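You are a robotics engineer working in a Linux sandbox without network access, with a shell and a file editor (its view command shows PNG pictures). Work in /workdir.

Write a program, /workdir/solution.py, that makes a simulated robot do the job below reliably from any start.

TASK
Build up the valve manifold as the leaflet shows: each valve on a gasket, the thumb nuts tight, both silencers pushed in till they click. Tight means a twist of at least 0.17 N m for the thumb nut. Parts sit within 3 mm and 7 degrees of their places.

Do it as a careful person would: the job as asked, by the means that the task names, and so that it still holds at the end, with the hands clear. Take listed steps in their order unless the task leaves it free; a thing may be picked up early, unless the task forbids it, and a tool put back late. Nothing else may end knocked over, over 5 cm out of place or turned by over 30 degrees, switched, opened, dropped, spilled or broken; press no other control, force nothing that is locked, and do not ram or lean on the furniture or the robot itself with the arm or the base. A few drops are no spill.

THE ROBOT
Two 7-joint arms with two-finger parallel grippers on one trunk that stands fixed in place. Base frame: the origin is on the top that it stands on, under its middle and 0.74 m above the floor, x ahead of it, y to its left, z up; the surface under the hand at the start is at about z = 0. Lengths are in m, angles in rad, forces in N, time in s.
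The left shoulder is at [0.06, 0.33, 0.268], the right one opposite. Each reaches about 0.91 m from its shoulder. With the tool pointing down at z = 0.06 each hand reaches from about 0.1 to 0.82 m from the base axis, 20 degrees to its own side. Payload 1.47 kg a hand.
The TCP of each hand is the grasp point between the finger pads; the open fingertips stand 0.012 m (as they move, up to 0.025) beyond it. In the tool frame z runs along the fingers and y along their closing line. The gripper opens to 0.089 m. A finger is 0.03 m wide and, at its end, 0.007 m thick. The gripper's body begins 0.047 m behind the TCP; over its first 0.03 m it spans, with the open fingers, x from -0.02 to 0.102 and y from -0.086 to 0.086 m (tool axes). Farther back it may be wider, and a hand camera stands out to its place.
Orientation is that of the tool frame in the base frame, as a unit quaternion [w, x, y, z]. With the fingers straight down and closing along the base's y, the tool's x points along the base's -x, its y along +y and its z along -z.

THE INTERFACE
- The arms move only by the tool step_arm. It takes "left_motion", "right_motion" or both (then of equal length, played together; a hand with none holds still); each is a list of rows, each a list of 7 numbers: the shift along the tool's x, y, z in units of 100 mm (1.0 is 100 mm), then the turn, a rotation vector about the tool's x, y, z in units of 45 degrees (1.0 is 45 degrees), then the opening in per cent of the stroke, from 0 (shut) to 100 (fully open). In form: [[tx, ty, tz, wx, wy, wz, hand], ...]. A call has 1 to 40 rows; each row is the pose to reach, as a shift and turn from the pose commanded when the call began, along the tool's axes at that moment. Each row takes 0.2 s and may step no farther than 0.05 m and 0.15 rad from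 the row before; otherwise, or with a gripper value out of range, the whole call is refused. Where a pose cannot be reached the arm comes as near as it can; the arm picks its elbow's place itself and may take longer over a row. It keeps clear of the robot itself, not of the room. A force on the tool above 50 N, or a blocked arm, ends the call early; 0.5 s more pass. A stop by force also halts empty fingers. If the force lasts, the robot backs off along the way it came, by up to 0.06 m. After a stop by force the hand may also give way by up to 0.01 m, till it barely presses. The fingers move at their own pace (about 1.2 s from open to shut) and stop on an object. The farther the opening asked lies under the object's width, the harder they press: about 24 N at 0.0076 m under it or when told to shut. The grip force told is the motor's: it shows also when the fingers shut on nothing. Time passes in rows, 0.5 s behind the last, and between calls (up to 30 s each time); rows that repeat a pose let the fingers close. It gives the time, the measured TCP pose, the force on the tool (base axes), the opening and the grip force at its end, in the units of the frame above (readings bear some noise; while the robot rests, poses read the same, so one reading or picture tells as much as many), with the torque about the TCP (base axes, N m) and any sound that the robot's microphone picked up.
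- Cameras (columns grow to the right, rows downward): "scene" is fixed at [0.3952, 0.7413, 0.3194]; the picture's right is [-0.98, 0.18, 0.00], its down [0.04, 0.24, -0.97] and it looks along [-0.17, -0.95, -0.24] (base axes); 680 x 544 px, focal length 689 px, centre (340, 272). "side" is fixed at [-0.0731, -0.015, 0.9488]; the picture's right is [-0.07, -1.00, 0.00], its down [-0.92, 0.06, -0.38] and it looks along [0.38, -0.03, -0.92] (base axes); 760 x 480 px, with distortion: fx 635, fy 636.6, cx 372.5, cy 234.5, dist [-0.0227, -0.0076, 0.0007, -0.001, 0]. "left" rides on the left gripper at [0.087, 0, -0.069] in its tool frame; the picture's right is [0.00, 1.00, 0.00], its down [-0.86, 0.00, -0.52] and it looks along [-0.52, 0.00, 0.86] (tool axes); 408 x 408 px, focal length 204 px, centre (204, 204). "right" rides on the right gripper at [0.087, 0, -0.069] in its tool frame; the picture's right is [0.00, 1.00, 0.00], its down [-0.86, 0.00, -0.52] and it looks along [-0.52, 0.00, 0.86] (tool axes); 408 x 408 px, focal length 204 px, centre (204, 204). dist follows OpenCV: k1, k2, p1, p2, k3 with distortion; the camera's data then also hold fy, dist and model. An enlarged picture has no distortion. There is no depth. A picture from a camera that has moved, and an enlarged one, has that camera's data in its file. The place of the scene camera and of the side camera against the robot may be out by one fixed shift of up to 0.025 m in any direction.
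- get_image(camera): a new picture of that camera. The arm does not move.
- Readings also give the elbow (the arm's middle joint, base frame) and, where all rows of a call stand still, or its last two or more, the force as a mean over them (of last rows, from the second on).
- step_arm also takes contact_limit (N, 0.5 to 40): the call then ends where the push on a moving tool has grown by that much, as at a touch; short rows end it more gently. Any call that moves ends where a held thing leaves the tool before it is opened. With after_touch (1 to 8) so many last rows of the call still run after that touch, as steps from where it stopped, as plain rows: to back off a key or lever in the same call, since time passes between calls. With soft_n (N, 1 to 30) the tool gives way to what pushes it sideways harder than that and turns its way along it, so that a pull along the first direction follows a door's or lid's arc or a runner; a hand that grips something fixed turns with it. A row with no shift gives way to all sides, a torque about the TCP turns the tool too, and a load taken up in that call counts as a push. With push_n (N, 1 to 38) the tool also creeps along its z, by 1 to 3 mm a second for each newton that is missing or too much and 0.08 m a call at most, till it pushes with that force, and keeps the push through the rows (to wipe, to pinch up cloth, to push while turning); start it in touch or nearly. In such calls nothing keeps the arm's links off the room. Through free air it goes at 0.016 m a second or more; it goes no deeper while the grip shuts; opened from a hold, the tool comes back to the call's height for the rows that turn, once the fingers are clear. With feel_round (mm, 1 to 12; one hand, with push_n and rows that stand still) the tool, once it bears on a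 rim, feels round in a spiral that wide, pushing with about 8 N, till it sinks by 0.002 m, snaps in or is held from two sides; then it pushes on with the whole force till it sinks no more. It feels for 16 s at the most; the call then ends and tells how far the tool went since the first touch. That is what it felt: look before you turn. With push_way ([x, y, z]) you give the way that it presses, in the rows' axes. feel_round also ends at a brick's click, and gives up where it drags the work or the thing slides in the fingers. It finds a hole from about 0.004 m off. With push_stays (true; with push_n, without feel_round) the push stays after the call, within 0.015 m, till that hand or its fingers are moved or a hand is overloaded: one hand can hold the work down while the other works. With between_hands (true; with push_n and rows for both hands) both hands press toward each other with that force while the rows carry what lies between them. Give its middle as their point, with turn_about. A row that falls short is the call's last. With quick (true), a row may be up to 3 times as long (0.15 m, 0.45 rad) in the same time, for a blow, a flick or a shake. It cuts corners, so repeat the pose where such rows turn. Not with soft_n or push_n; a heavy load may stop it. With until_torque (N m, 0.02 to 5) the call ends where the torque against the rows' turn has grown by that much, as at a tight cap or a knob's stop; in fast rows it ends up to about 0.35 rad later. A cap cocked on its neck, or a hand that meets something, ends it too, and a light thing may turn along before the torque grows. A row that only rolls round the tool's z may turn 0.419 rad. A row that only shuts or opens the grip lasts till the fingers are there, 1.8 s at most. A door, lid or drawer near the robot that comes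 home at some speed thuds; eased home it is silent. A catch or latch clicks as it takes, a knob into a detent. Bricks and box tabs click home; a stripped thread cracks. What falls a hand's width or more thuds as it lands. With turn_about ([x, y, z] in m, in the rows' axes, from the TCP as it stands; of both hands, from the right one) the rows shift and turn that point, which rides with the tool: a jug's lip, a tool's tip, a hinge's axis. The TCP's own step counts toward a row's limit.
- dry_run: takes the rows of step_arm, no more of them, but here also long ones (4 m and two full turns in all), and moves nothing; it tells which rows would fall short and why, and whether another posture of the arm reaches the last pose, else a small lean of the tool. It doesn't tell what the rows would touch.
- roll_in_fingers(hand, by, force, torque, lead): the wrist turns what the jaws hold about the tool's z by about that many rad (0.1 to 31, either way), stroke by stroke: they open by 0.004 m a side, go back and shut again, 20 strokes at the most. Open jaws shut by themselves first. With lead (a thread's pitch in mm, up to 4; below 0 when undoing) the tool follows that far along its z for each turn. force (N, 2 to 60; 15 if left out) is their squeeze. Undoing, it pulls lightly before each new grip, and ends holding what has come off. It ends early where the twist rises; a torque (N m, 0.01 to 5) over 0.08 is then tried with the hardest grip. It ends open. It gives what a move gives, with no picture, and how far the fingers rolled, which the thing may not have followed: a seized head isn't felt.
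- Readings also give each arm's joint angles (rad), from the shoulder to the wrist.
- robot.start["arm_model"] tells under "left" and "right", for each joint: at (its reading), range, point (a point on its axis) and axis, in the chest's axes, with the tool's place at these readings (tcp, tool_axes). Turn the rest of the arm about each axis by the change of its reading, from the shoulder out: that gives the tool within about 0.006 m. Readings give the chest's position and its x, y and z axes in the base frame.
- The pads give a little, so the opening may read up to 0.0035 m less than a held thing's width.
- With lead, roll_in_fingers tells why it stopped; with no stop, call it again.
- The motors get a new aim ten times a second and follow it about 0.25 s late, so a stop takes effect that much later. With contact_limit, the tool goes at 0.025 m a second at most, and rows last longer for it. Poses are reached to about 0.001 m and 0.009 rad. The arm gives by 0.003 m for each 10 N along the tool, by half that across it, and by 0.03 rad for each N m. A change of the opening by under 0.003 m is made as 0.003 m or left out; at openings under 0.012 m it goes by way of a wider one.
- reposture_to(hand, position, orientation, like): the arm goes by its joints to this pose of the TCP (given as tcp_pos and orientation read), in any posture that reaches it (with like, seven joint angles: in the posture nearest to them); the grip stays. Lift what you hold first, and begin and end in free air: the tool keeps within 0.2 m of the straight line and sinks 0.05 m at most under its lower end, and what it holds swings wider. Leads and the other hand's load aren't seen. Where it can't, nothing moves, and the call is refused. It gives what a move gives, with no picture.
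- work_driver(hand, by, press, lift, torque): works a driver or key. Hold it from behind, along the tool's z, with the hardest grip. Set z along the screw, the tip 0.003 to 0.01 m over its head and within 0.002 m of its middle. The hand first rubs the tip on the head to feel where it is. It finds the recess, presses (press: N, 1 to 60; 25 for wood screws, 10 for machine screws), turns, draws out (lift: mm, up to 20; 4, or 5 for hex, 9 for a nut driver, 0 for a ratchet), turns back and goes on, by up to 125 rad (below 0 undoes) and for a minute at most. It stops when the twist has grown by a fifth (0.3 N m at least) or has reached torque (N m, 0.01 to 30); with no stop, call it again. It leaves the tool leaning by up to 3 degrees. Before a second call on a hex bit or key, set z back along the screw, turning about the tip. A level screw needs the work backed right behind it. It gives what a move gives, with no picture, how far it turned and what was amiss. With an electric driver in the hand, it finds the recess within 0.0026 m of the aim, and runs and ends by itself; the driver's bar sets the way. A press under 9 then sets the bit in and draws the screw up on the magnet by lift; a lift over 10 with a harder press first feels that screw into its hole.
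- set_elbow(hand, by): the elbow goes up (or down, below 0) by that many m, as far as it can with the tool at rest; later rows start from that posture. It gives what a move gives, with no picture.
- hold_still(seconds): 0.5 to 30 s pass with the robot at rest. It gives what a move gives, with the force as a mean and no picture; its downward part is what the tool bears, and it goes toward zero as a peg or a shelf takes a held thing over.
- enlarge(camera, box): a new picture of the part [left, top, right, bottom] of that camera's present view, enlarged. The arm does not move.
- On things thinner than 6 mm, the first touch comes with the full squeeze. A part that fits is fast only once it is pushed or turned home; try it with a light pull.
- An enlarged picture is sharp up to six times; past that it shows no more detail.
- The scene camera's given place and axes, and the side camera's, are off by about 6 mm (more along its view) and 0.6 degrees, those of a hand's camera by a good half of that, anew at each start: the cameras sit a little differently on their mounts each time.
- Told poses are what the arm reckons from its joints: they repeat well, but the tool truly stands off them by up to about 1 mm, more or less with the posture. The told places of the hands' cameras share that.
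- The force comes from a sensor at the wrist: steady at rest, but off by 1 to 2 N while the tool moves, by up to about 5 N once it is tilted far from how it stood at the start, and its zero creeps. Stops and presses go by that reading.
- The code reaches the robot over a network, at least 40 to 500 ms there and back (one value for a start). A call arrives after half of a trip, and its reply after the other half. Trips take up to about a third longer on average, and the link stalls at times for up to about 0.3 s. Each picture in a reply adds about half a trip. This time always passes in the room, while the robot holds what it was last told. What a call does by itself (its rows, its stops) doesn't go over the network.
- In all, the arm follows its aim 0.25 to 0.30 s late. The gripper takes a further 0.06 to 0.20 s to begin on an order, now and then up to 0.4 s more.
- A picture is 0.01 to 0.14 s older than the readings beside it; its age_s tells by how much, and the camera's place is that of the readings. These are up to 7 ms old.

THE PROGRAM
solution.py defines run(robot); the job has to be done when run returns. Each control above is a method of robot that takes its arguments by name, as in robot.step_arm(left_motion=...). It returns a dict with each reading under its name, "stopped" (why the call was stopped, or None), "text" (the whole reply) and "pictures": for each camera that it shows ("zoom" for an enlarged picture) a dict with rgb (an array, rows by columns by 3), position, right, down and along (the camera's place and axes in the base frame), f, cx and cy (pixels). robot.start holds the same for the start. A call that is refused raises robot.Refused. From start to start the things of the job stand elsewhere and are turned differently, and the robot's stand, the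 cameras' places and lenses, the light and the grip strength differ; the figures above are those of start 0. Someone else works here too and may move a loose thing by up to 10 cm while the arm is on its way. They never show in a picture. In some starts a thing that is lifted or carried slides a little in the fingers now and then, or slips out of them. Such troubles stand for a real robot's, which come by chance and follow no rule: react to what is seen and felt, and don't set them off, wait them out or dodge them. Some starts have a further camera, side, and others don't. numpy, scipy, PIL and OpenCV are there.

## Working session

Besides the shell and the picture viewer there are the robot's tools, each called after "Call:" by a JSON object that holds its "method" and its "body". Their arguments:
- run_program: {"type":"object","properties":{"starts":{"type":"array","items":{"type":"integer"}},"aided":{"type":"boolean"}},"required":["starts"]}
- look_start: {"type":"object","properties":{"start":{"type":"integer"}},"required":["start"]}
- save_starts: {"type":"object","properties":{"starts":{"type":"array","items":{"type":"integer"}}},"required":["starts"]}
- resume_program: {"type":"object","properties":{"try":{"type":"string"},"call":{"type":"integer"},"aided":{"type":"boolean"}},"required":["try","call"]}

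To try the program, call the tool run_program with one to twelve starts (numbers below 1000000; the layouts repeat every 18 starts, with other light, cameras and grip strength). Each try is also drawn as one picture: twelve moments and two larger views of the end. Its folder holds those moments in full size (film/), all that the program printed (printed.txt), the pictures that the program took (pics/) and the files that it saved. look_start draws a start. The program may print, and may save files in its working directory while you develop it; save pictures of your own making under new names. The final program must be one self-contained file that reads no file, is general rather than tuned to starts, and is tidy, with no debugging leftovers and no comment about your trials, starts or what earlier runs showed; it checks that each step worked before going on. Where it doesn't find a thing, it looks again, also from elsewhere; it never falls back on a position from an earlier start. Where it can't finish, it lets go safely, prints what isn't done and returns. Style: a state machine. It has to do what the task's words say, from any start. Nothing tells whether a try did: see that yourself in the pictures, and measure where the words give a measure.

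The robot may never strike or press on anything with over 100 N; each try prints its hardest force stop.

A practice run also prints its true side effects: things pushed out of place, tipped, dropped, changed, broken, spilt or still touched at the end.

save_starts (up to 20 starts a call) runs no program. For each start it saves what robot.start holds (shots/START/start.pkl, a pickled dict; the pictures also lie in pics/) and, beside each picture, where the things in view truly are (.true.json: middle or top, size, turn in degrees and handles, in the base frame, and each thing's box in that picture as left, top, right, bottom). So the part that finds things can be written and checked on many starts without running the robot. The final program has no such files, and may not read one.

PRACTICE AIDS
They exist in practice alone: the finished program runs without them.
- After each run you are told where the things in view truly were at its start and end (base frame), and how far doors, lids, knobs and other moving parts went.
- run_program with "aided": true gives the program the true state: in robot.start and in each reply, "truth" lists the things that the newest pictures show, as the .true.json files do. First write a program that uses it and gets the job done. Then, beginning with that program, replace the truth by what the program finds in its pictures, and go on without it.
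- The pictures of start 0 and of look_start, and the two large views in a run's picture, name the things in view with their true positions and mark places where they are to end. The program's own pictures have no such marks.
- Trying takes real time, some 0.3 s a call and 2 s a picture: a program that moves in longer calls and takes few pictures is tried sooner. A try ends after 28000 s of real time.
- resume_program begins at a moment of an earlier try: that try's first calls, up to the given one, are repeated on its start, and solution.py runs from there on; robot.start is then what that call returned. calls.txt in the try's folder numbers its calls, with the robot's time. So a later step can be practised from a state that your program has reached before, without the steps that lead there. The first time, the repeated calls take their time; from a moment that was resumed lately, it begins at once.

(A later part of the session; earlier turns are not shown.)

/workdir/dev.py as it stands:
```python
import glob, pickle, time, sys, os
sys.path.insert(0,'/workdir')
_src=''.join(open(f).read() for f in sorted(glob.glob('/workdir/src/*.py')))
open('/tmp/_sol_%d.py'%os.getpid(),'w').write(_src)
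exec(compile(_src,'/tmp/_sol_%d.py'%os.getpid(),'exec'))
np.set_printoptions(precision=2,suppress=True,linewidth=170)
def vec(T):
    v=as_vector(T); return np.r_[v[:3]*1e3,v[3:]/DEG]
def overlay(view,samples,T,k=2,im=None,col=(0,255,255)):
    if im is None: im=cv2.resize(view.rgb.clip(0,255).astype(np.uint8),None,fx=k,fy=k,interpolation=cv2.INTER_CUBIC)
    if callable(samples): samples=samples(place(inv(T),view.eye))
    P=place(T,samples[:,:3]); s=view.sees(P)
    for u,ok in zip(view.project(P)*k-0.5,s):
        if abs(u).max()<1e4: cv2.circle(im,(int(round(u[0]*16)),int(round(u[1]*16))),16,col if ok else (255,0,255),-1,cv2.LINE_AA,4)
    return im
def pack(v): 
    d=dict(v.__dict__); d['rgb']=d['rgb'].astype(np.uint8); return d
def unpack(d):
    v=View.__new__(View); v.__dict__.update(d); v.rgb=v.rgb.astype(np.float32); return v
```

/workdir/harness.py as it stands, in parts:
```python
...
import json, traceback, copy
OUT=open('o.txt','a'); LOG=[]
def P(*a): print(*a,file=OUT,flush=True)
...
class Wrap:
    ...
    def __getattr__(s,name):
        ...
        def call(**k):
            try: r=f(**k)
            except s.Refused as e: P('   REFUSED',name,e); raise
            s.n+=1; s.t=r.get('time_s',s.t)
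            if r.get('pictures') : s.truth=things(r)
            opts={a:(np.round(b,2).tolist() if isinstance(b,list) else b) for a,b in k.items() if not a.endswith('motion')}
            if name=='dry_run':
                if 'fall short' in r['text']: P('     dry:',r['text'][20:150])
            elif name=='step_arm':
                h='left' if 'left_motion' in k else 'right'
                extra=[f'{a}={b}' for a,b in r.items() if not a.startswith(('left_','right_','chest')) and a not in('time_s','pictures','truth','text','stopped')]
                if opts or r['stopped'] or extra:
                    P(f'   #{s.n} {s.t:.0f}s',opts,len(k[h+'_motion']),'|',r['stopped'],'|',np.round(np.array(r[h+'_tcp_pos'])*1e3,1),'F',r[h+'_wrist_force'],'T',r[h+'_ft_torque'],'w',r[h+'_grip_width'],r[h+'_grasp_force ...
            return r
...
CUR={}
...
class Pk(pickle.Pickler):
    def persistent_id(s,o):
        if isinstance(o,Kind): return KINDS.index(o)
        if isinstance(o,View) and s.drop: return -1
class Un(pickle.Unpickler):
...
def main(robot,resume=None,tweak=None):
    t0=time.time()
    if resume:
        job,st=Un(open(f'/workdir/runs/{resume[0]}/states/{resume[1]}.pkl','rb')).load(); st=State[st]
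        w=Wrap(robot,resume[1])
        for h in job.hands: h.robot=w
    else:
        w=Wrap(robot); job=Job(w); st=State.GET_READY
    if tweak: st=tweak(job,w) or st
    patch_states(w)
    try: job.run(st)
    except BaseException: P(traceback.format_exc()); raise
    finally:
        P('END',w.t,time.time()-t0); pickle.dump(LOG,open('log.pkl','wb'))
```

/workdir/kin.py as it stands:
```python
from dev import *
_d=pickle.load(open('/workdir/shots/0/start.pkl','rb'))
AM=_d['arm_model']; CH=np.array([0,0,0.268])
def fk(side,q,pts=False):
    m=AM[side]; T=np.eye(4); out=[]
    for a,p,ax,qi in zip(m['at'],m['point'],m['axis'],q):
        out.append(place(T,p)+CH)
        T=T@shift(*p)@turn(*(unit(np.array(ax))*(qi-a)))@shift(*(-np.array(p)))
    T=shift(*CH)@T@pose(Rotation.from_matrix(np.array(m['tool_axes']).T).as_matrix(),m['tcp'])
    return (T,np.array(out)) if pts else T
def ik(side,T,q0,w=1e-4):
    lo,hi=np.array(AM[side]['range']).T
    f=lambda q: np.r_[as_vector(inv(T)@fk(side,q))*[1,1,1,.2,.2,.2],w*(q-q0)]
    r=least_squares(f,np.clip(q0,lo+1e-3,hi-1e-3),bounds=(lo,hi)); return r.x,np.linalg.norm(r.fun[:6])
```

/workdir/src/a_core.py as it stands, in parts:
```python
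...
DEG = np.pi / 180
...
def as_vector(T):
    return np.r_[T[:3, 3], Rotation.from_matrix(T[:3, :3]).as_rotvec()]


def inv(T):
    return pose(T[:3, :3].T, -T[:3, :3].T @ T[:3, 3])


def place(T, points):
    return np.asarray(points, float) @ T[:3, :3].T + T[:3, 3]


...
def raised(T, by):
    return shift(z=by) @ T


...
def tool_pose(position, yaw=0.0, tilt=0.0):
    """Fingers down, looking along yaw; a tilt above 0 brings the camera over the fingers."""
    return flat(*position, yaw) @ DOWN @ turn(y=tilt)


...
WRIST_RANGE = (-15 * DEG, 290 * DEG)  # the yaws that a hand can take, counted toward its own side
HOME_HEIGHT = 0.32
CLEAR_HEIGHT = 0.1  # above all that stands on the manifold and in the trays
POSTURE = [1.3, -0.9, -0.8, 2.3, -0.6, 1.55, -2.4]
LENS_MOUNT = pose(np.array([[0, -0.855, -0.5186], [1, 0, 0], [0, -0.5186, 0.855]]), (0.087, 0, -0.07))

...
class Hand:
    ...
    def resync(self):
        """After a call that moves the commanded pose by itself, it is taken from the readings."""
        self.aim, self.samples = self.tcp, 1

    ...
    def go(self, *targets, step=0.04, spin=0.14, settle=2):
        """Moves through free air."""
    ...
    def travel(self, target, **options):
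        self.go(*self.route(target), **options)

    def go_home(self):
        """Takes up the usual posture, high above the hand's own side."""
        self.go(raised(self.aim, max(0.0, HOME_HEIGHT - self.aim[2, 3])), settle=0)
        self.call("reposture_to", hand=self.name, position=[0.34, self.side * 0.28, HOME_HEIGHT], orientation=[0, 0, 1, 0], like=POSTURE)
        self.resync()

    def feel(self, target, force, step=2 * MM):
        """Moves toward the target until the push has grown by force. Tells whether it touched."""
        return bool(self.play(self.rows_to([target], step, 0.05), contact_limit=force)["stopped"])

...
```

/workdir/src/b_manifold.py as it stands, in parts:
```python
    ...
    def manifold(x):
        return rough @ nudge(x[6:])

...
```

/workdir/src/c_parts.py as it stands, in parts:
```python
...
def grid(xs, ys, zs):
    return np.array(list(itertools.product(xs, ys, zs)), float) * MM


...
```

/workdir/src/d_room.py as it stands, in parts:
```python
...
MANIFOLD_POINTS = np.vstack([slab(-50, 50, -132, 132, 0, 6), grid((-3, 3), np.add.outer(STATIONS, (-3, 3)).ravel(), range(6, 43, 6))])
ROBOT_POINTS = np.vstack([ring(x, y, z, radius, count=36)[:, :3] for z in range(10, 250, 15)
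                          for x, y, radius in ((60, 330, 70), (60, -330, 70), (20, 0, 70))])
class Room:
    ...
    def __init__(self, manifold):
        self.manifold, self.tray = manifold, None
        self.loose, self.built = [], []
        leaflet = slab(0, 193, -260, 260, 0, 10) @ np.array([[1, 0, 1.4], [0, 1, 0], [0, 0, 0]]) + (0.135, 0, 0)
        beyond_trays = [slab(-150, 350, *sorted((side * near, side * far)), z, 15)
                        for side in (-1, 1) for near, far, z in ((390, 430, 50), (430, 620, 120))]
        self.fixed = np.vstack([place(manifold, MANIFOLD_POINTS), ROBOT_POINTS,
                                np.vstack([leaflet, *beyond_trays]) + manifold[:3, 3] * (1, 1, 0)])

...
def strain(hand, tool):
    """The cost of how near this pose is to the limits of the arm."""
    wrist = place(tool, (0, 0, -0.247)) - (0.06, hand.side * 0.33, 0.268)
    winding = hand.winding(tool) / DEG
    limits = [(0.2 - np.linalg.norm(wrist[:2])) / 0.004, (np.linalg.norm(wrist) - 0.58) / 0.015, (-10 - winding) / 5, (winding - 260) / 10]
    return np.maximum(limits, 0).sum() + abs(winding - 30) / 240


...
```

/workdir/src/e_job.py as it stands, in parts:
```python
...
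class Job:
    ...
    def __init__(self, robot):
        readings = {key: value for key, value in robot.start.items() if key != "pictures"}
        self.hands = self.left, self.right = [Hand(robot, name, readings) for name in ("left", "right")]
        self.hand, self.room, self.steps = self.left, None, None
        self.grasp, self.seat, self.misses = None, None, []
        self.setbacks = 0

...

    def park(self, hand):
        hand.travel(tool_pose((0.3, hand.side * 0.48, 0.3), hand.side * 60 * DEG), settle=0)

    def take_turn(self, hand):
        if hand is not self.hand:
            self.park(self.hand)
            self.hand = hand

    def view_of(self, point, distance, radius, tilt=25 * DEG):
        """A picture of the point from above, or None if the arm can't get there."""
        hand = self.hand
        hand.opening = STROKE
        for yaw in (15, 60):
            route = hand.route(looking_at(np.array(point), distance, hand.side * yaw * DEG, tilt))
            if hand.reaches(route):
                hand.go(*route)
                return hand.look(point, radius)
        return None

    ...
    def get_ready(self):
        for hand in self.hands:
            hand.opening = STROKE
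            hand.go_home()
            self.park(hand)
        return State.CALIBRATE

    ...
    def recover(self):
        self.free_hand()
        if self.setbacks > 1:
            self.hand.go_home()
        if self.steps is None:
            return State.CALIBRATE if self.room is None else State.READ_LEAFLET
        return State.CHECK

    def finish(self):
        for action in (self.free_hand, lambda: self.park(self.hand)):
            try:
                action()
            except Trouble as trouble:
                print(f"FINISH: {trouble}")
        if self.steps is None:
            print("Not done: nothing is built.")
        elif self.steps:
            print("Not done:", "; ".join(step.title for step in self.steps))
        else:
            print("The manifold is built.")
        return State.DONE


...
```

View /workdir/v/wall.png

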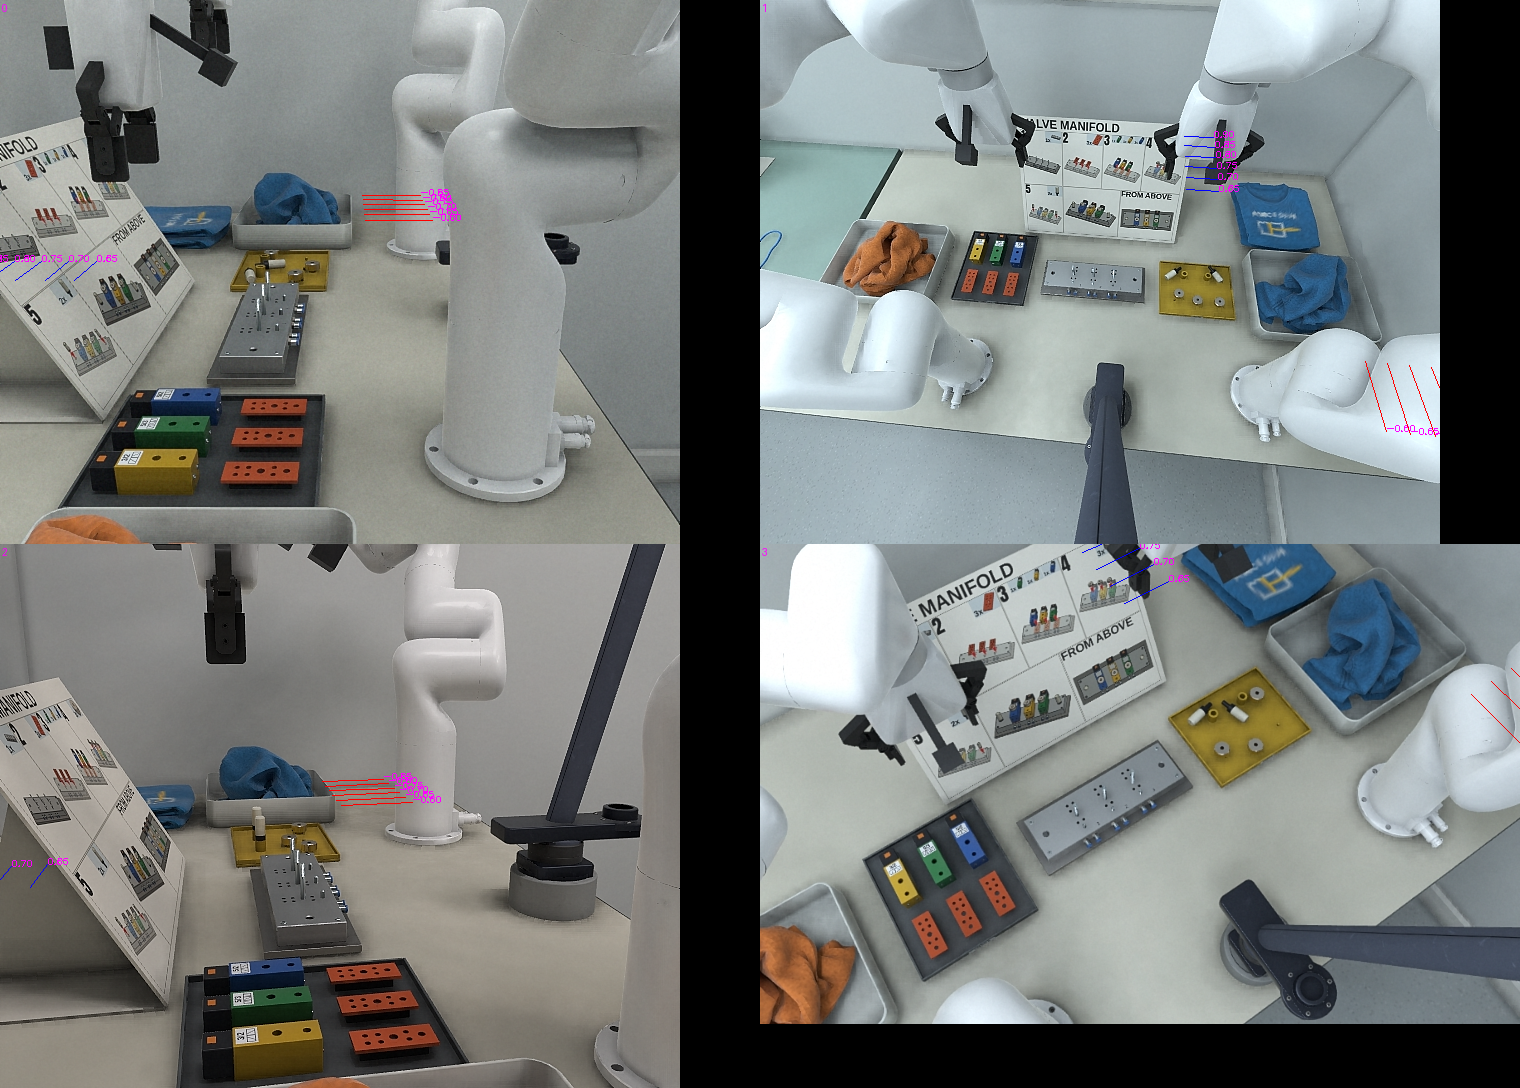

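```bash
cd /workdir && python3 - <<'EOF'
from kin import *
T=tool_pose((0.3,-0.44,0.28),-90*DEG)
f=lambda q: np.r_[as_vector(inv(T)@fk('right',q))*[1,1,1,.2,.2,.2],1e-2*q[2]]
r=least_squares(f,[0.3,-0.3,0,2.3,0,1.2,-1.5]); print(r.x)
s=open('src/a_core.py').read()
s=s.replace('''HOME_HEIGHT = 0.32
''','')
s=s.replace('''POSTURE = [1.3, -0.9, -0.8, 2.3, -0.6, 1.55, -2.4]
''','''PARKING = (0.3, 0.44, 0.28)
ELBOW_UP = [-0.43, -0.76, 0, 2.53, 0, 1.37, -2.0]  # the joints there; an elbow that swings out may meet the wall
''')
a=s.index('    def go_home'); b=s.index('    def feel')
s=s[:a]+'''    def park(self):
        """Goes up and to the hand's own side, in the usual posture."""
        x, y, z = PARKING
        self.go(raised(self.aim, max(0.0, z - self.aim[2, 3])), settle=0)
        qx, qy, qz, qw = Rotation.from_matrix(tool_pose((0, 0, 0), self.side * np.pi / 2)[:3, :3]).as_quat()
        self.call("reposture_to", hand=self.name, position=[x, self.side * y, z], orientation=[qw, qx, qy, qz], like=ELBOW_UP)
        self.resync()

'''+s[b:]
open('src/a_core.py','w').write(s)
s=open('src/e_job.py').read()
s=s.replace('''    def park(self, hand):
        hand.travel(tool_pose((0.3, hand.side * 0.48, 0.3), hand.side * 60 * DEG), settle=0)

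''','')
s=s.replace("self.park(self.hand)\n            self.hand = hand","self.hand.park()\n            self.hand = hand")
s=s.replace("            hand.go_home()\n            self.park(hand)\n","            hand.park()\n")
s=s.replace("self.hand.go_home()","self.hand.park()").replace("lambda: self.park(self.hand)","self.hand.park")
s=s.replace("for yaw in (15, 60):","for yaw in (45, 90, 15):")
s=s.replace("self.hand, self.room, self.steps = self.left, None, None","self.hand, self.room, self.steps = self.right, None, None")
open('src/e_job.py','w').write(s)
s=open('src/d_room.py').read()
s=s.replace("abs(winding - 30) / 240","abs(winding - 90) / 180")
s=s.replace('''        self.fixed = np.vstack([place(manifold, MANIFOLD_POINTS), ROBOT_POINTS,
                                np.vstack([leaflet, *beyond_trays]) + manifold[:3, 3] * (1, 1, 0)])''','''        wall = grid(range(-150, 350, 20), [-620], range(120, 400, 20))
        self.fixed = np.vstack([place(manifold, MANIFOLD_POINTS), ROBOT_POINTS,
                                np.vstack([leaflet, wall, *beyond_trays]) + manifold[:3, 3] * (1, 1, 0)])''')
open('src/d_room.py','w').write(s)
s=open('harness.py').read()
s=s.replace("        if isinstance(o,View) and s.drop: return -1","        if isinstance(o,View) and s.drop or isinstance(o,Wrap): return -1")
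s=s.replace('''                if opts or r['stopped'] or extra:
''','''                EL.append((s.n,h,r[h+'_tcp_pos'],r[h+'_elbow'],r[h+'_joint angles'],CUR.get('state')))
                if opts or r['stopped'] or extra:
''')
s=s.replace("not a.startswith(('left_','right_','chest'))","not a.startswith(('left_','right_','chest')) and 'joints allow' not in a")
s=s.replace("OUT=open('o.txt','a'); LOG=[]","OUT=open('o.txt','a'); LOG=[]; EL=[]")
s=s.replace("pickle.dump(LOG,open('log.pkl','wb'))","pickle.dump(LOG,open('log.pkl','wb')); pickle.dump(EL,open('elbow.pkl','wb'))")
open('harness.py','w').write(s)
EOF
cat > solution.py <<'EOF'
exec(open('/workdir/harness.py').read())
def run(robot): main(robot)
EOF
```

```text
[-0.43 -0.76  0.    2.52  0.    1.38 -2.  ]
```

Call:
{"method": "run_program", "body": {"starts": [0,20,21], "aided": true}}

```text
start 0: the program ran to its end; ended at 870 s after 660 calls; force stops 0; side effects: none; picture: runs/019_start0/film.png
truly, at the start (base frame, m): valve gasket middle [0.268, 0.276, 0.019], turned -90.0 degrees; solenoid valve middle [0.367, 0.168, 0.019], turned -90.0 degrees; valve gasket middle [0.268, 0.222, 0.019], turned -90.0 degrees; solenoid valve middle [0.367, 0.276, 0.019], turned -90.0 degrees; valve gasket middle [0.268, 0.168, 0.019], turned -90.0 degrees; solenoid valve middle [0.367, 0.222, 0.019], turned -90.0 degrees; thumb nut middle [0.261, -0.252, 0.013], turned 91.0 degrees; thumb nut middle [0.287, -0.29, 0.013], turned -3.0 degrees; thumb nut middle [0.263, -0.36, 0.013], turned 91.0 degrees; silencer middle [0.331, -0.275, 0.033], turned 91.0 degrees; silencer middle [0.332, -0.335, 0.033], turned 91.0 degrees; leaflet middle [0.538, -0.04, 0.133], turned -90.0 degrees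; valve manifold middle [0.303, -0.04, 0.038], turned -90.0 degrees; grey valve tray middle [0.323, 0.222, 0.009], turned -90.0 degrees; yellow parts tray middle [0.297, -0.306, 0.011], turned -89.0 degrees
truly, at the end (base frame, m): valve gasket middle [0.304, -0.09, 0.035], turned -90.0 degrees; solenoid valve middle [0.314, 0.01, 0.05], turned -90.0 degrees; valve gasket middle [0.303, -0.04, 0.035], turned -90.0 degrees; solenoid valve middle [0.314, -0.04, 0.05], turned -90.0 degrees; valve gasket middle [0.303, 0.01, 0.035], turned -90.0 degrees; solenoid valve middle [0.314, -0.09, 0.05], turned -90.0 degrees; thumb nut middle [0.303, 0.01, 0.072], turned 91.0 degrees; thumb nut middle [0.287, -0.29, 0.013], turned -3.0 degrees; thumb nut middle [0.263, -0.36, 0.013], turned 91.0 degrees; silencer middle [0.331, -0.275, 0.033], turned 91.0 degrees; silencer middle [0.332, -0.335, 0.033], turned 91.0 degrees; orange t-shirt middle [0.302, 0.491, 0.04], its own corners (two of the hem, then the upper outer ends) [[0.346, 0.432, 0.006], [0.298, 0.468, 0.005], [0.308, 0.59, 0.005], [0.385, 0.452, 0.005]], the middle of its top edge [0.295, 0.516, 0.061], 17% lying open; blue t-shirt middle [0.302, -0.569, 0.04], its own corners (two of the hem, then the upper outer ends) [[0.347, -0.628, 0.006], [0.298, -0.592, 0.005], [0.309, -0.47, 0.005], [0.385, -0.608, 0.005]], the middle of its top edge [0.295, -0.544, 0.061], 17% lying open; shirt basket middle [0.3, 0.495, 0.025], turned -90.0 degrees; shirt basket middle [0.3, -0.565, 0.025], turned -90.0 degrees; yellow parts tray middle [0.297, -0.306, 0.011], turned -89.0 degrees
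SCREW_DOWN: the nut doesn't come to its seat
SCREW_DOWN: the nut doesn't come to its seat
SCREW_DOWN: the nut doesn't come to its seat
SCREW_DOWN: the nut doesn't come to its seat
SCREW_DOWN: the nut doesn't come to its seat
SCREW_DOWN: the nut doesn't come to its seat
Not done: thumb nut on station 1; thumb nut on station 2; thumb nut on station 3; silencer in the left exhaust; silencer in the right exhaust

start 20: the program ran to its end; ended at 1097 s after 670 calls; force stops 0; side effects: none; picture: runs/019_start20/film.png
truly, at the start (base frame, m): valve gasket middle [0.268, 0.376, 0.019], turned -90.0 degrees; solenoid valve middle [0.367, 0.268, 0.019], turned -90.0 degrees; valve gasket middle [0.268, 0.322, 0.019], turned -90.0 degrees; solenoid valve middle [0.367, 0.376, 0.019], turned -90.0 degrees; valve gasket middle [0.268, 0.268, 0.019], turned -90.0 degrees; solenoid valve middle [0.367, 0.322, 0.019], turned -90.0 degrees; thumb nut middle [0.278, -0.146, 0.013], turned 162.0 degrees; thumb nut middle [0.254, -0.195, 0.013], turned 162.0 degrees; thumb nut middle [0.33, -0.257, 0.013], turned -64.0 degrees; silencer middle [0.354, -0.158, 0.013], turned -96.0 degrees; silencer middle [0.327, -0.208, 0.013], turned 15.0 degrees; leaflet middle [0.538, 0.06, 0.133], turned -90.0 degrees; grey valve tray middle [0.323, 0.322, 0.009], turned -90.0 degrees; valve manifold middle [0.303, 0.06, 0.038], turned -90.0 degrees; yellow parts tray middle [0.303, -0.202, 0.011], turned -90.0 degrees; orange t-shirt middle [0.301, 0.591, 0.04], its own corners (two of the hem, then the upper outer ends) [[0.346, 0.532, 0.006], [0.298, 0.568, 0.005], [0.308, 0.69, 0.005], [0.385, 0.552, 0.005]], the middle of its top edge [0.295, 0.616,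 0.061], 17% lying open
truly, at the end (base frame, m): valve gasket middle [0.303, 0.06, 0.035], turned -91.0 degrees; solenoid valve middle [0.314, 0.11, 0.05], turned -90.0 degrees; valve gasket middle [0.303, 0.01, 0.035], turned -90.0 degrees; solenoid valve middle [0.314, 0.06, 0.05], turned -90.0 degrees; valve gasket middle [0.303, 0.11, 0.034], turned -90.0 degrees; solenoid valve middle [0.315, 0.01, 0.05], turned -90.0 degrees; thumb nut middle [0.278, -0.146, 0.013], turned 162.0 degrees; thumb nut middle [0.254, -0.195, 0.013], turned 162.0 degrees; thumb nut middle [0.303, 0.11, 0.072], turned -60.0 degrees; silencer middle [0.353, -0.159, 0.013], turned -167.0 degrees; silencer middle [0.326, -0.207, 0.013], turned 104.0 degrees; blue t-shirt middle [0.302, -0.469, 0.04], its own corners (two of the hem, then the upper outer ends) [[0.347, -0.528, 0.006], [0.298, -0.492, 0.005], [0.309, -0.37, 0.005], [0.385, -0.508, 0.005]], the middle of its top edge [0.295, -0.444, 0.061], 17% lying open; shirt basket middle [0.3, -0.465, 0.025], turned -90.0 degrees; orange t-shirt middle [0.301, 0.591, 0.04], its own corners (two of the hem, then the upper outer ends) [[0.346, 0.532, 0.006], [0.298, 0.568, 0.005], [0.308, 0.69, 0.005], [0.385, 0.552, 0.005]], the middle of its top edge [0.295, 0.616, 0.061], 17% lying open; grey valve tray middle [0.323, 0.322, 0.009], turned -90.0 degrees; shirt basket middle [0.3, 0.595, 0.025], turned -90.0 degrees
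SCREW_DOWN: the nut doesn't come to its seat
CHECK: the right hand fell short of its pose
SCREW_DOWN: the nut doesn't come to its seat
SCREW_DOWN: the nut doesn't come to its seat
SCREW_DOWN: the nut doesn't come to its seat
SCREW_DOWN: the nut doesn't come to its seat
SCREW_DOWN: the nut doesn't come to its seat
Not done: thumb nut on station 1; thumb nut on station 2; thumb nut on station 3; silencer in the left exhaust; silencer in the right exhaust

start 21: the program ran to its end; ended at 824 s after 667 calls; force stops 0; side effects: none; picture: runs/019_start21/film.png
truly, at the start (base frame, m): valve gasket middle [0.201, 0.313, 0.019], turned -85.0 degrees; solenoid valve middle [0.309, 0.213, 0.019], turned -85.0 degrees; valve gasket middle [0.206, 0.259, 0.019], turned -85.0 degrees; solenoid valve middle [0.3, 0.321, 0.019], turned -85.0 degrees; valve gasket middle [0.21, 0.205, 0.019], turned -85.0 degrees; solenoid valve middle [0.304, 0.267, 0.019], turned -85.0 degrees; thumb nut middle [0.247, -0.201, 0.013], turned -31.0 degrees; thumb nut middle [0.219, -0.247, 0.013], turned 89.0 degrees; thumb nut middle [0.231, -0.294, 0.013], turned 116.0 degrees; silencer middle [0.263, -0.242, 0.013], turned 105.0 degrees; silencer middle [0.3, -0.262, 0.013], turned 116.0 degrees; leaflet middle [0.488, 0.01, 0.133], turned -90.0 degrees; valve manifold middle [0.253, 0.01, 0.038], turned -90.0 degrees; yellow parts tray middle [0.254, -0.248, 0.011], turned -91.0 degrees; grey valve tray middle [0.26, 0.263, 0.009], turned -85.0 degrees; folded blue t-shirt middle [0.503, -0.483, 0.031], turned -89.0 degrees
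truly, at the end (base frame, m): valve gasket middle [0.254, -0.039, 0.035], turned -90.0 degrees; solenoid valve middle [0.264, 0.06, 0.05], turned -90.0 degrees; valve gasket middle [0.253, 0.01, 0.035], turned -90.0 degrees; solenoid valve middle [0.264, 0.01, 0.05], turned -90.0 degrees; valve gasket middle [0.253, 0.06, 0.035], turned -90.0 degrees; solenoid valve middle [0.264, -0.04, 0.05], turned -90.0 degrees; thumb nut middle [0.253, 0.06, 0.072], turned -75.0 degrees; thumb nut middle [0.219, -0.247, 0.013], turned 89.0 degrees; thumb nut middle [0.231, -0.294, 0.013], turned 116.0 degrees; silencer middle [0.262, -0.243, 0.013], turned -172.0 degrees; silencer middle [0.3, -0.263, 0.013], turned -160.0 degrees; blue t-shirt middle [0.252, -0.519, 0.04], its own corners (two of the hem, then the upper outer ends) [[0.297, -0.578, 0.006], [0.248, -0.542, 0.005], [0.259, -0.42, 0.005], [0.335, -0.558, 0.005]], the middle of its top edge [0.245, -0.494, 0.061], 17% lying open; orange t-shirt middle [0.251, 0.541, 0.04], its own corners (two of the hem, then the upper outer ends) [[0.296, 0.482, 0.006], [0.248, 0.518, 0.005], [0.258, 0.64, 0.005], [0.335, 0.502, 0.005]], the middle of its top edge [0.245, 0.566, 0.061], 17% lying open; shirt basket middle [0.25, -0.515, 0.025], turned -90.0 degrees; shirt basket middle [0.25, 0.545, 0.025], turned -90.0 degrees; folded blue t-shirt middle [0.503, -0.483, 0.031], turned -89.0 degrees
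SCREW_DOWN: the nut doesn't come to its seat
SCREW_DOWN: the nut doesn't come to its seat
SCREW_DOWN: the nut doesn't come to its seat
SCREW_DOWN: the nut doesn't come to its seat
SCREW_DOWN: the nut doesn't come to its seat
SCREW_DOWN: the nut doesn't come to its seat
Not done: thumb nut on station 1; thumb nut on station 2; thumb nut on station 3; silencer in the left exhaust; silencer in the right exhaust
```

```bash
cd /workdir && awk '/SCREW_DOWN/{c++} c<2' runs/019_start0/o.txt | cut -c1-260 | awk 'NR<42 || NR>150' | head -120
```

```text
GET_READY #0 0s 
CALIBRATE #4 7s 
   left [ 3.43 -3.59 -7.5   0.23 -0.21  0.09] [303.35 -39.54  34.28   0.01   0.01  -0.01]
   right [ 3.38 -1.65 -3.43 -0.09  0.22 -0.05] [303.64 -39.96  34.54   0.1   -0.02  -0.06]
READ_LEAFLET #54 58s 
NEXT_STEP #57 61s gasket on station 1
FIND #57 61s gasket on station 1
   truth ('valve gasket', [0.268, 0.168, 0.019], -90.0, 0)
   fit ['confirm'] v18 share 0.92 moved [ 1.68 -0.05  5.02  0.18 -0.48 -0.07] at [268.4  168.57  19.14]
   fit ['confirm'] v18 share 0.73 moved [-1.61  0.04  4.92 -0.21  0.32 -0.08] at [268.33 168.57  19.04]
   loose [('gas', [268.0, 169.0, 19.0]), ('gas', [268.0, 222.0, 20.0]), ('gas', [268.0, 276.0, 19.0]), ('blu', [356.0, 168.0, 6.0]), ('yel', [356.0, 277.0, 6.0]), ('gre', [356.0, 223.0, 6.0])]
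PICK #63 70s gasket on station 1
   #67 77s {'contact_limit': 5} 18 | None | [268.1 168.9  41.2] F [-0.1, 0.1, 0.0] T [-0.02, -0.02, 0.0] w 0.0385 0.1 q7 0.052
   grasp [268.39 168.57  20.64] depth 0.0045000000000000005 yaw 180 tilt 0 gap 0.006 width 0.0259 24.0 held [   0.3     0.34   22.06 -179.59   -0.29    0.76]
CARRY #69 80s gasket on station 1
   truth ('valve gasket', [0.268, 0.168, 0.049], -90.0, 0)
   fit ['follow_load'] v19 share 0.97 moved [-0.22 -0.02 -0.82  0.12 -0.06  0.21] at [268.19 168.15  48.62]
   winding 180 [-0.62 -0.5   1.51  2.42  0.68  0.88  0.41]
LOWER #72 83s gasket on station 1
   truth ('valve gasket', [0.303, 0.01, 0.084], -90.0, 0)
   fit ['follow_load'] v20 share 0.87 moved [-0.92  0.24 -0.41  0.06  0.54 -0.07] at [302.69  10.2   83.41]
   #75 90s {'contact_limit': 5} 25 | stopped in row 25 (left hand): the force on the tool changed by as much as was asked; the commanded pose now lies on the row's line, as far along as the tool got | [303.8  11.   58.2] F [-0.6, 0.5, 1.0] T [-0.01, 0.03, 0.01
CHECK #77 92s gasket on station 1
   truth ('valve gasket', [0.304, 0.011, 0.035], -90.0, 0)
   fit ['check'] v21 share 0.88 moved [ 0.27  0.34  0.21 -0.16  0.23  0.12] at [303.64  10.8   34.5 ]
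   fit ['check'] v21 share 0.88 moved [ 0.24  0.34 -3.71 -0.21  0.26  0.12] at [303.6   10.8   34.58]
   fit ['check'] v21 share 0.88 moved [ 0.2   0.34 -7.64 -0.22  0.31  0.13] at [303.56  10.8   34.66]
   fit ['check'] v21 share 0.11 moved [-0.02 -0.14 -1.21  0.02 -0.02 -1.79] at [303.35  10.32  45.08]
NEXT_STEP #79 98s gasket on station 2
FIND #79 98s gasket on station 2
   truth ('valve gasket', [0.268, 0.222, 0.019], -90.0, 0)
   fit ['confirm'] v23 share 0.88 moved [-0.93 -0.01  2.94 -0.15  0.03 -0.06] at [268.01 222.46  18.23]
   fit ['confirm'] v23 share 0.71 moved [ 0.93  0.02  2.94  0.19  0.04 -0.1 ] at [268.01 222.45  18.22]
   loose [('gas', [268.0, 222.0, 18.0]), ('gas', [268.0, 276.0, 19.0]), ('blu', [356.0, 168.0, 6.0]), ('yel', [356.0, 276.0, 6.0]), ('gre', [356.0, 222.0, 6.0])]
PICK #85 104s gasket on station 2
   #89 117s {'contact_limit': 5} 18 | None | [268.6 222.3  39.7] F [-0.1, 0.3, 0.3] T [-0.05, -0.02, -0.01] w 0.0381 0.2 q7 0.084
   grasp [268.01 222.46  19.73] depth 0.0045000000000000005 yaw 180 tilt 0 gap 0.006 width 0.0259 24.0 held [ -0.49   0.03  21.47 179.62   0.09   0.05]
CARRY #91 120s gasket on station 2
   truth ('valve gasket', [0.268, 0.222, 0.049], -90.0, 1)
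   fit ['follow_load'] v24 share 0.96 moved [ 0.32 -0.31  0.2   0.37 -0.6   0.08] at [268.23 222.21  48.93]
   winding 180 [-0.2   0.26  1.2   2.3  -0.34  0.78  1.23]
   truth ('thumb nut', [0.261, -0.253, 0.043], 91.0, 0)
   fit ['follow_load'] v49 share 0.92 moved [ 0.25  0.13 -0.03 -0.01 -0.74 -0.  ] at [ 261.47 -252.82   36.51]
   winding 90 [-0.2  -0.01  1.14  2.4   0.02  0.74 -0.64]
LOWER #207 316s thumb nut on station 1
   truth ('thumb nut', [0.303, 0.01, 0.092], 91.0, 1)
   fit ['follow_load'] v50 share 0.90 moved [ 0.3   0.07 -0.15 -0.02 -0.13 -0.  ] at [303.16   9.6   85.16]
   #210 319s {'contact_limit': 5} 10 | stopped in row 8 (right hand): the force on the tool changed by as much as was asked; the commanded pose now lies on the row's line, as far along as the tool got | [303.4   9.9 101.9] F [0.3, 0.5, 0.9] T [-0.13, -0.03, -0
CHECK #212 322s thumb nut on station 1
   truth ('thumb nut', [0.303, 0.01, 0.078], 91.0, 0)
   fit ['check'] v51 share 0.86 moved [ 0.09  0.06  4.76 -0.08 -0.13 -0.  ] at [303.78  10.05  70.39]
   fit ['check'] v51 share 0.89 moved [-0.03  0.07  1.07 -0.09 -0.28 -0.  ] at [303.66  10.06  70.7 ]
   fit ['check'] v51 share 0.91 moved [-0.14  0.08 -2.65 -0.1  -0.4  -0.  ] at [303.54  10.08  70.99]
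   fit ['check'] v51 share 0.25 moved [-0.01  0.01 -0.32 -0.05 -0.05 -0.  ] at [303.67  10.    77.31]
SCREW_DOWN #214 325s thumb nut on station 1
   #216 330s {'contact_limit': 5} 13 | None | [303.4   9.8  97.5] F [-0.3, 0.4, 0.3] T [-0.08, -0.05, -0.01] w 0.0325 0.1 q7 -2.136
   #222 339s {'until_torque': 0.08} 13 | None | [303.1  10.4  97.9] F [-2.5, 1.0, 0.6] T [-0.08, 0.0, 0.01] w 0.0245 24.2 q7 2.477
   #227 349s {'until_torque': 0.08} 13 | None | [303.    9.9  97.1] F [-0.2, 0.8, 0.2] T [-0.11, 0.0, -0.03] w 0.0241 23.7 q7 2.501
   #232 360s {'until_torque': 0.08} 13 | None | [303.2  10.6  96.9] F [-1.0, 2.1, 0.1] T [0.0, -0.04, 0.0] w 0.0241 24.4 q7 2.51
   #237 371s {'until_torque': 0.08} 13 | None | [303.3  10.4  96.8] F [-2.4, 1.9, 0.0] T [-0.07, -0.02, 0.0] w 0.0245 24.1 q7 2.505
   #242 381s {'until_torque': 0.08} 13 | None | [303.2  10.3  97.2] F [-2.2, 1.8, 0.1] T [-0.05, -0.01, 0.01] w 0.0245 23.8 q7 2.506
   #247 393s {'until_torque': 0.08} 13 | None | [303.4  10.6  96.9] F [-3.6, 1.6, -0.3] T [-0.03, -0.14, 0.0] w 0.0241 23.9 q7 2.503
   #252 403s {'until_torque': 0.08} 13 | None | [303.2  10.1  97. ] F [-1.6, 1.8, 0.1] T [-0.01, -0.06, 0.01] w 0.0241 23.3 q7 2.503
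   #257 413s {'until_torque': 0.08} 13 | stopped in row 9 (right hand): the torque grew by the amount asked; the commanded pose is now the measured one | [303.3   9.9  97.3] F [-0.3, 0.7, 0.3] T [-0.09, 0.01, -0.04] w 0.0241 24.2 q7 0.375 stopped in row 9 (rig
   #262 420s {'until_torque': 0.08} 13 | stopped in row 2 (right hand): the torque grew by the amount asked; the commanded pose is now the measured one | [303.   10.1  97.6] F [-0.7, 0.2, 0.8] T [-0.13, -0.04, -0.08] w 0.0241 23.7 q7 -2.409 stopped in row 2 (r
   #267 425s {'until_torque': 0.08} 13 | stopped in row 2 (right hand): the torque grew by the amount asked; the commanded pose is now the measured one | [303.7  10.2  97.5] F [-0.6, 1.3, 0.4] T [-0.14, -0.09, -0.08] w 0.0241 23.6 q7 -2.447 stopped in row 2 (r
   #272 430s {'until_torque': 0.08} 13 | stopped in row 2 (right hand): the torque grew by the amount asked; the commanded pose is now the measured one | [303.8  10.2  97.4] F [-0.8, 1.1, 0.5] T [-0.09, -0.1, -0.11] w 0.0241 23.5 q7 -2.309 stopped in row 2 (ri
   #277 436s {'until_torque': 0.08} 13 | stopped in row 2 (right hand): the torque grew by the amount asked; the commanded pose is now the measured one | [303.5  10.1  97.2] F [-1.0, 1.7, 0.3] T [-0.12, -0.06, -0.08] w 0.0241 24.0 q7 -2.461 stopped in row 2 (r
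   #282 441s {'until_torque': 0.08} 13 | stopped in row 3 (right hand): the torque grew by the amount asked; the commanded pose is now the measured one | [303.7  10.   97.1] F [0.0, 0.1, 0.4] T [-0.05, -0.06, -0.1] w 0.0241 23.9 q7 -2.236 stopped in row 3 (rig
```

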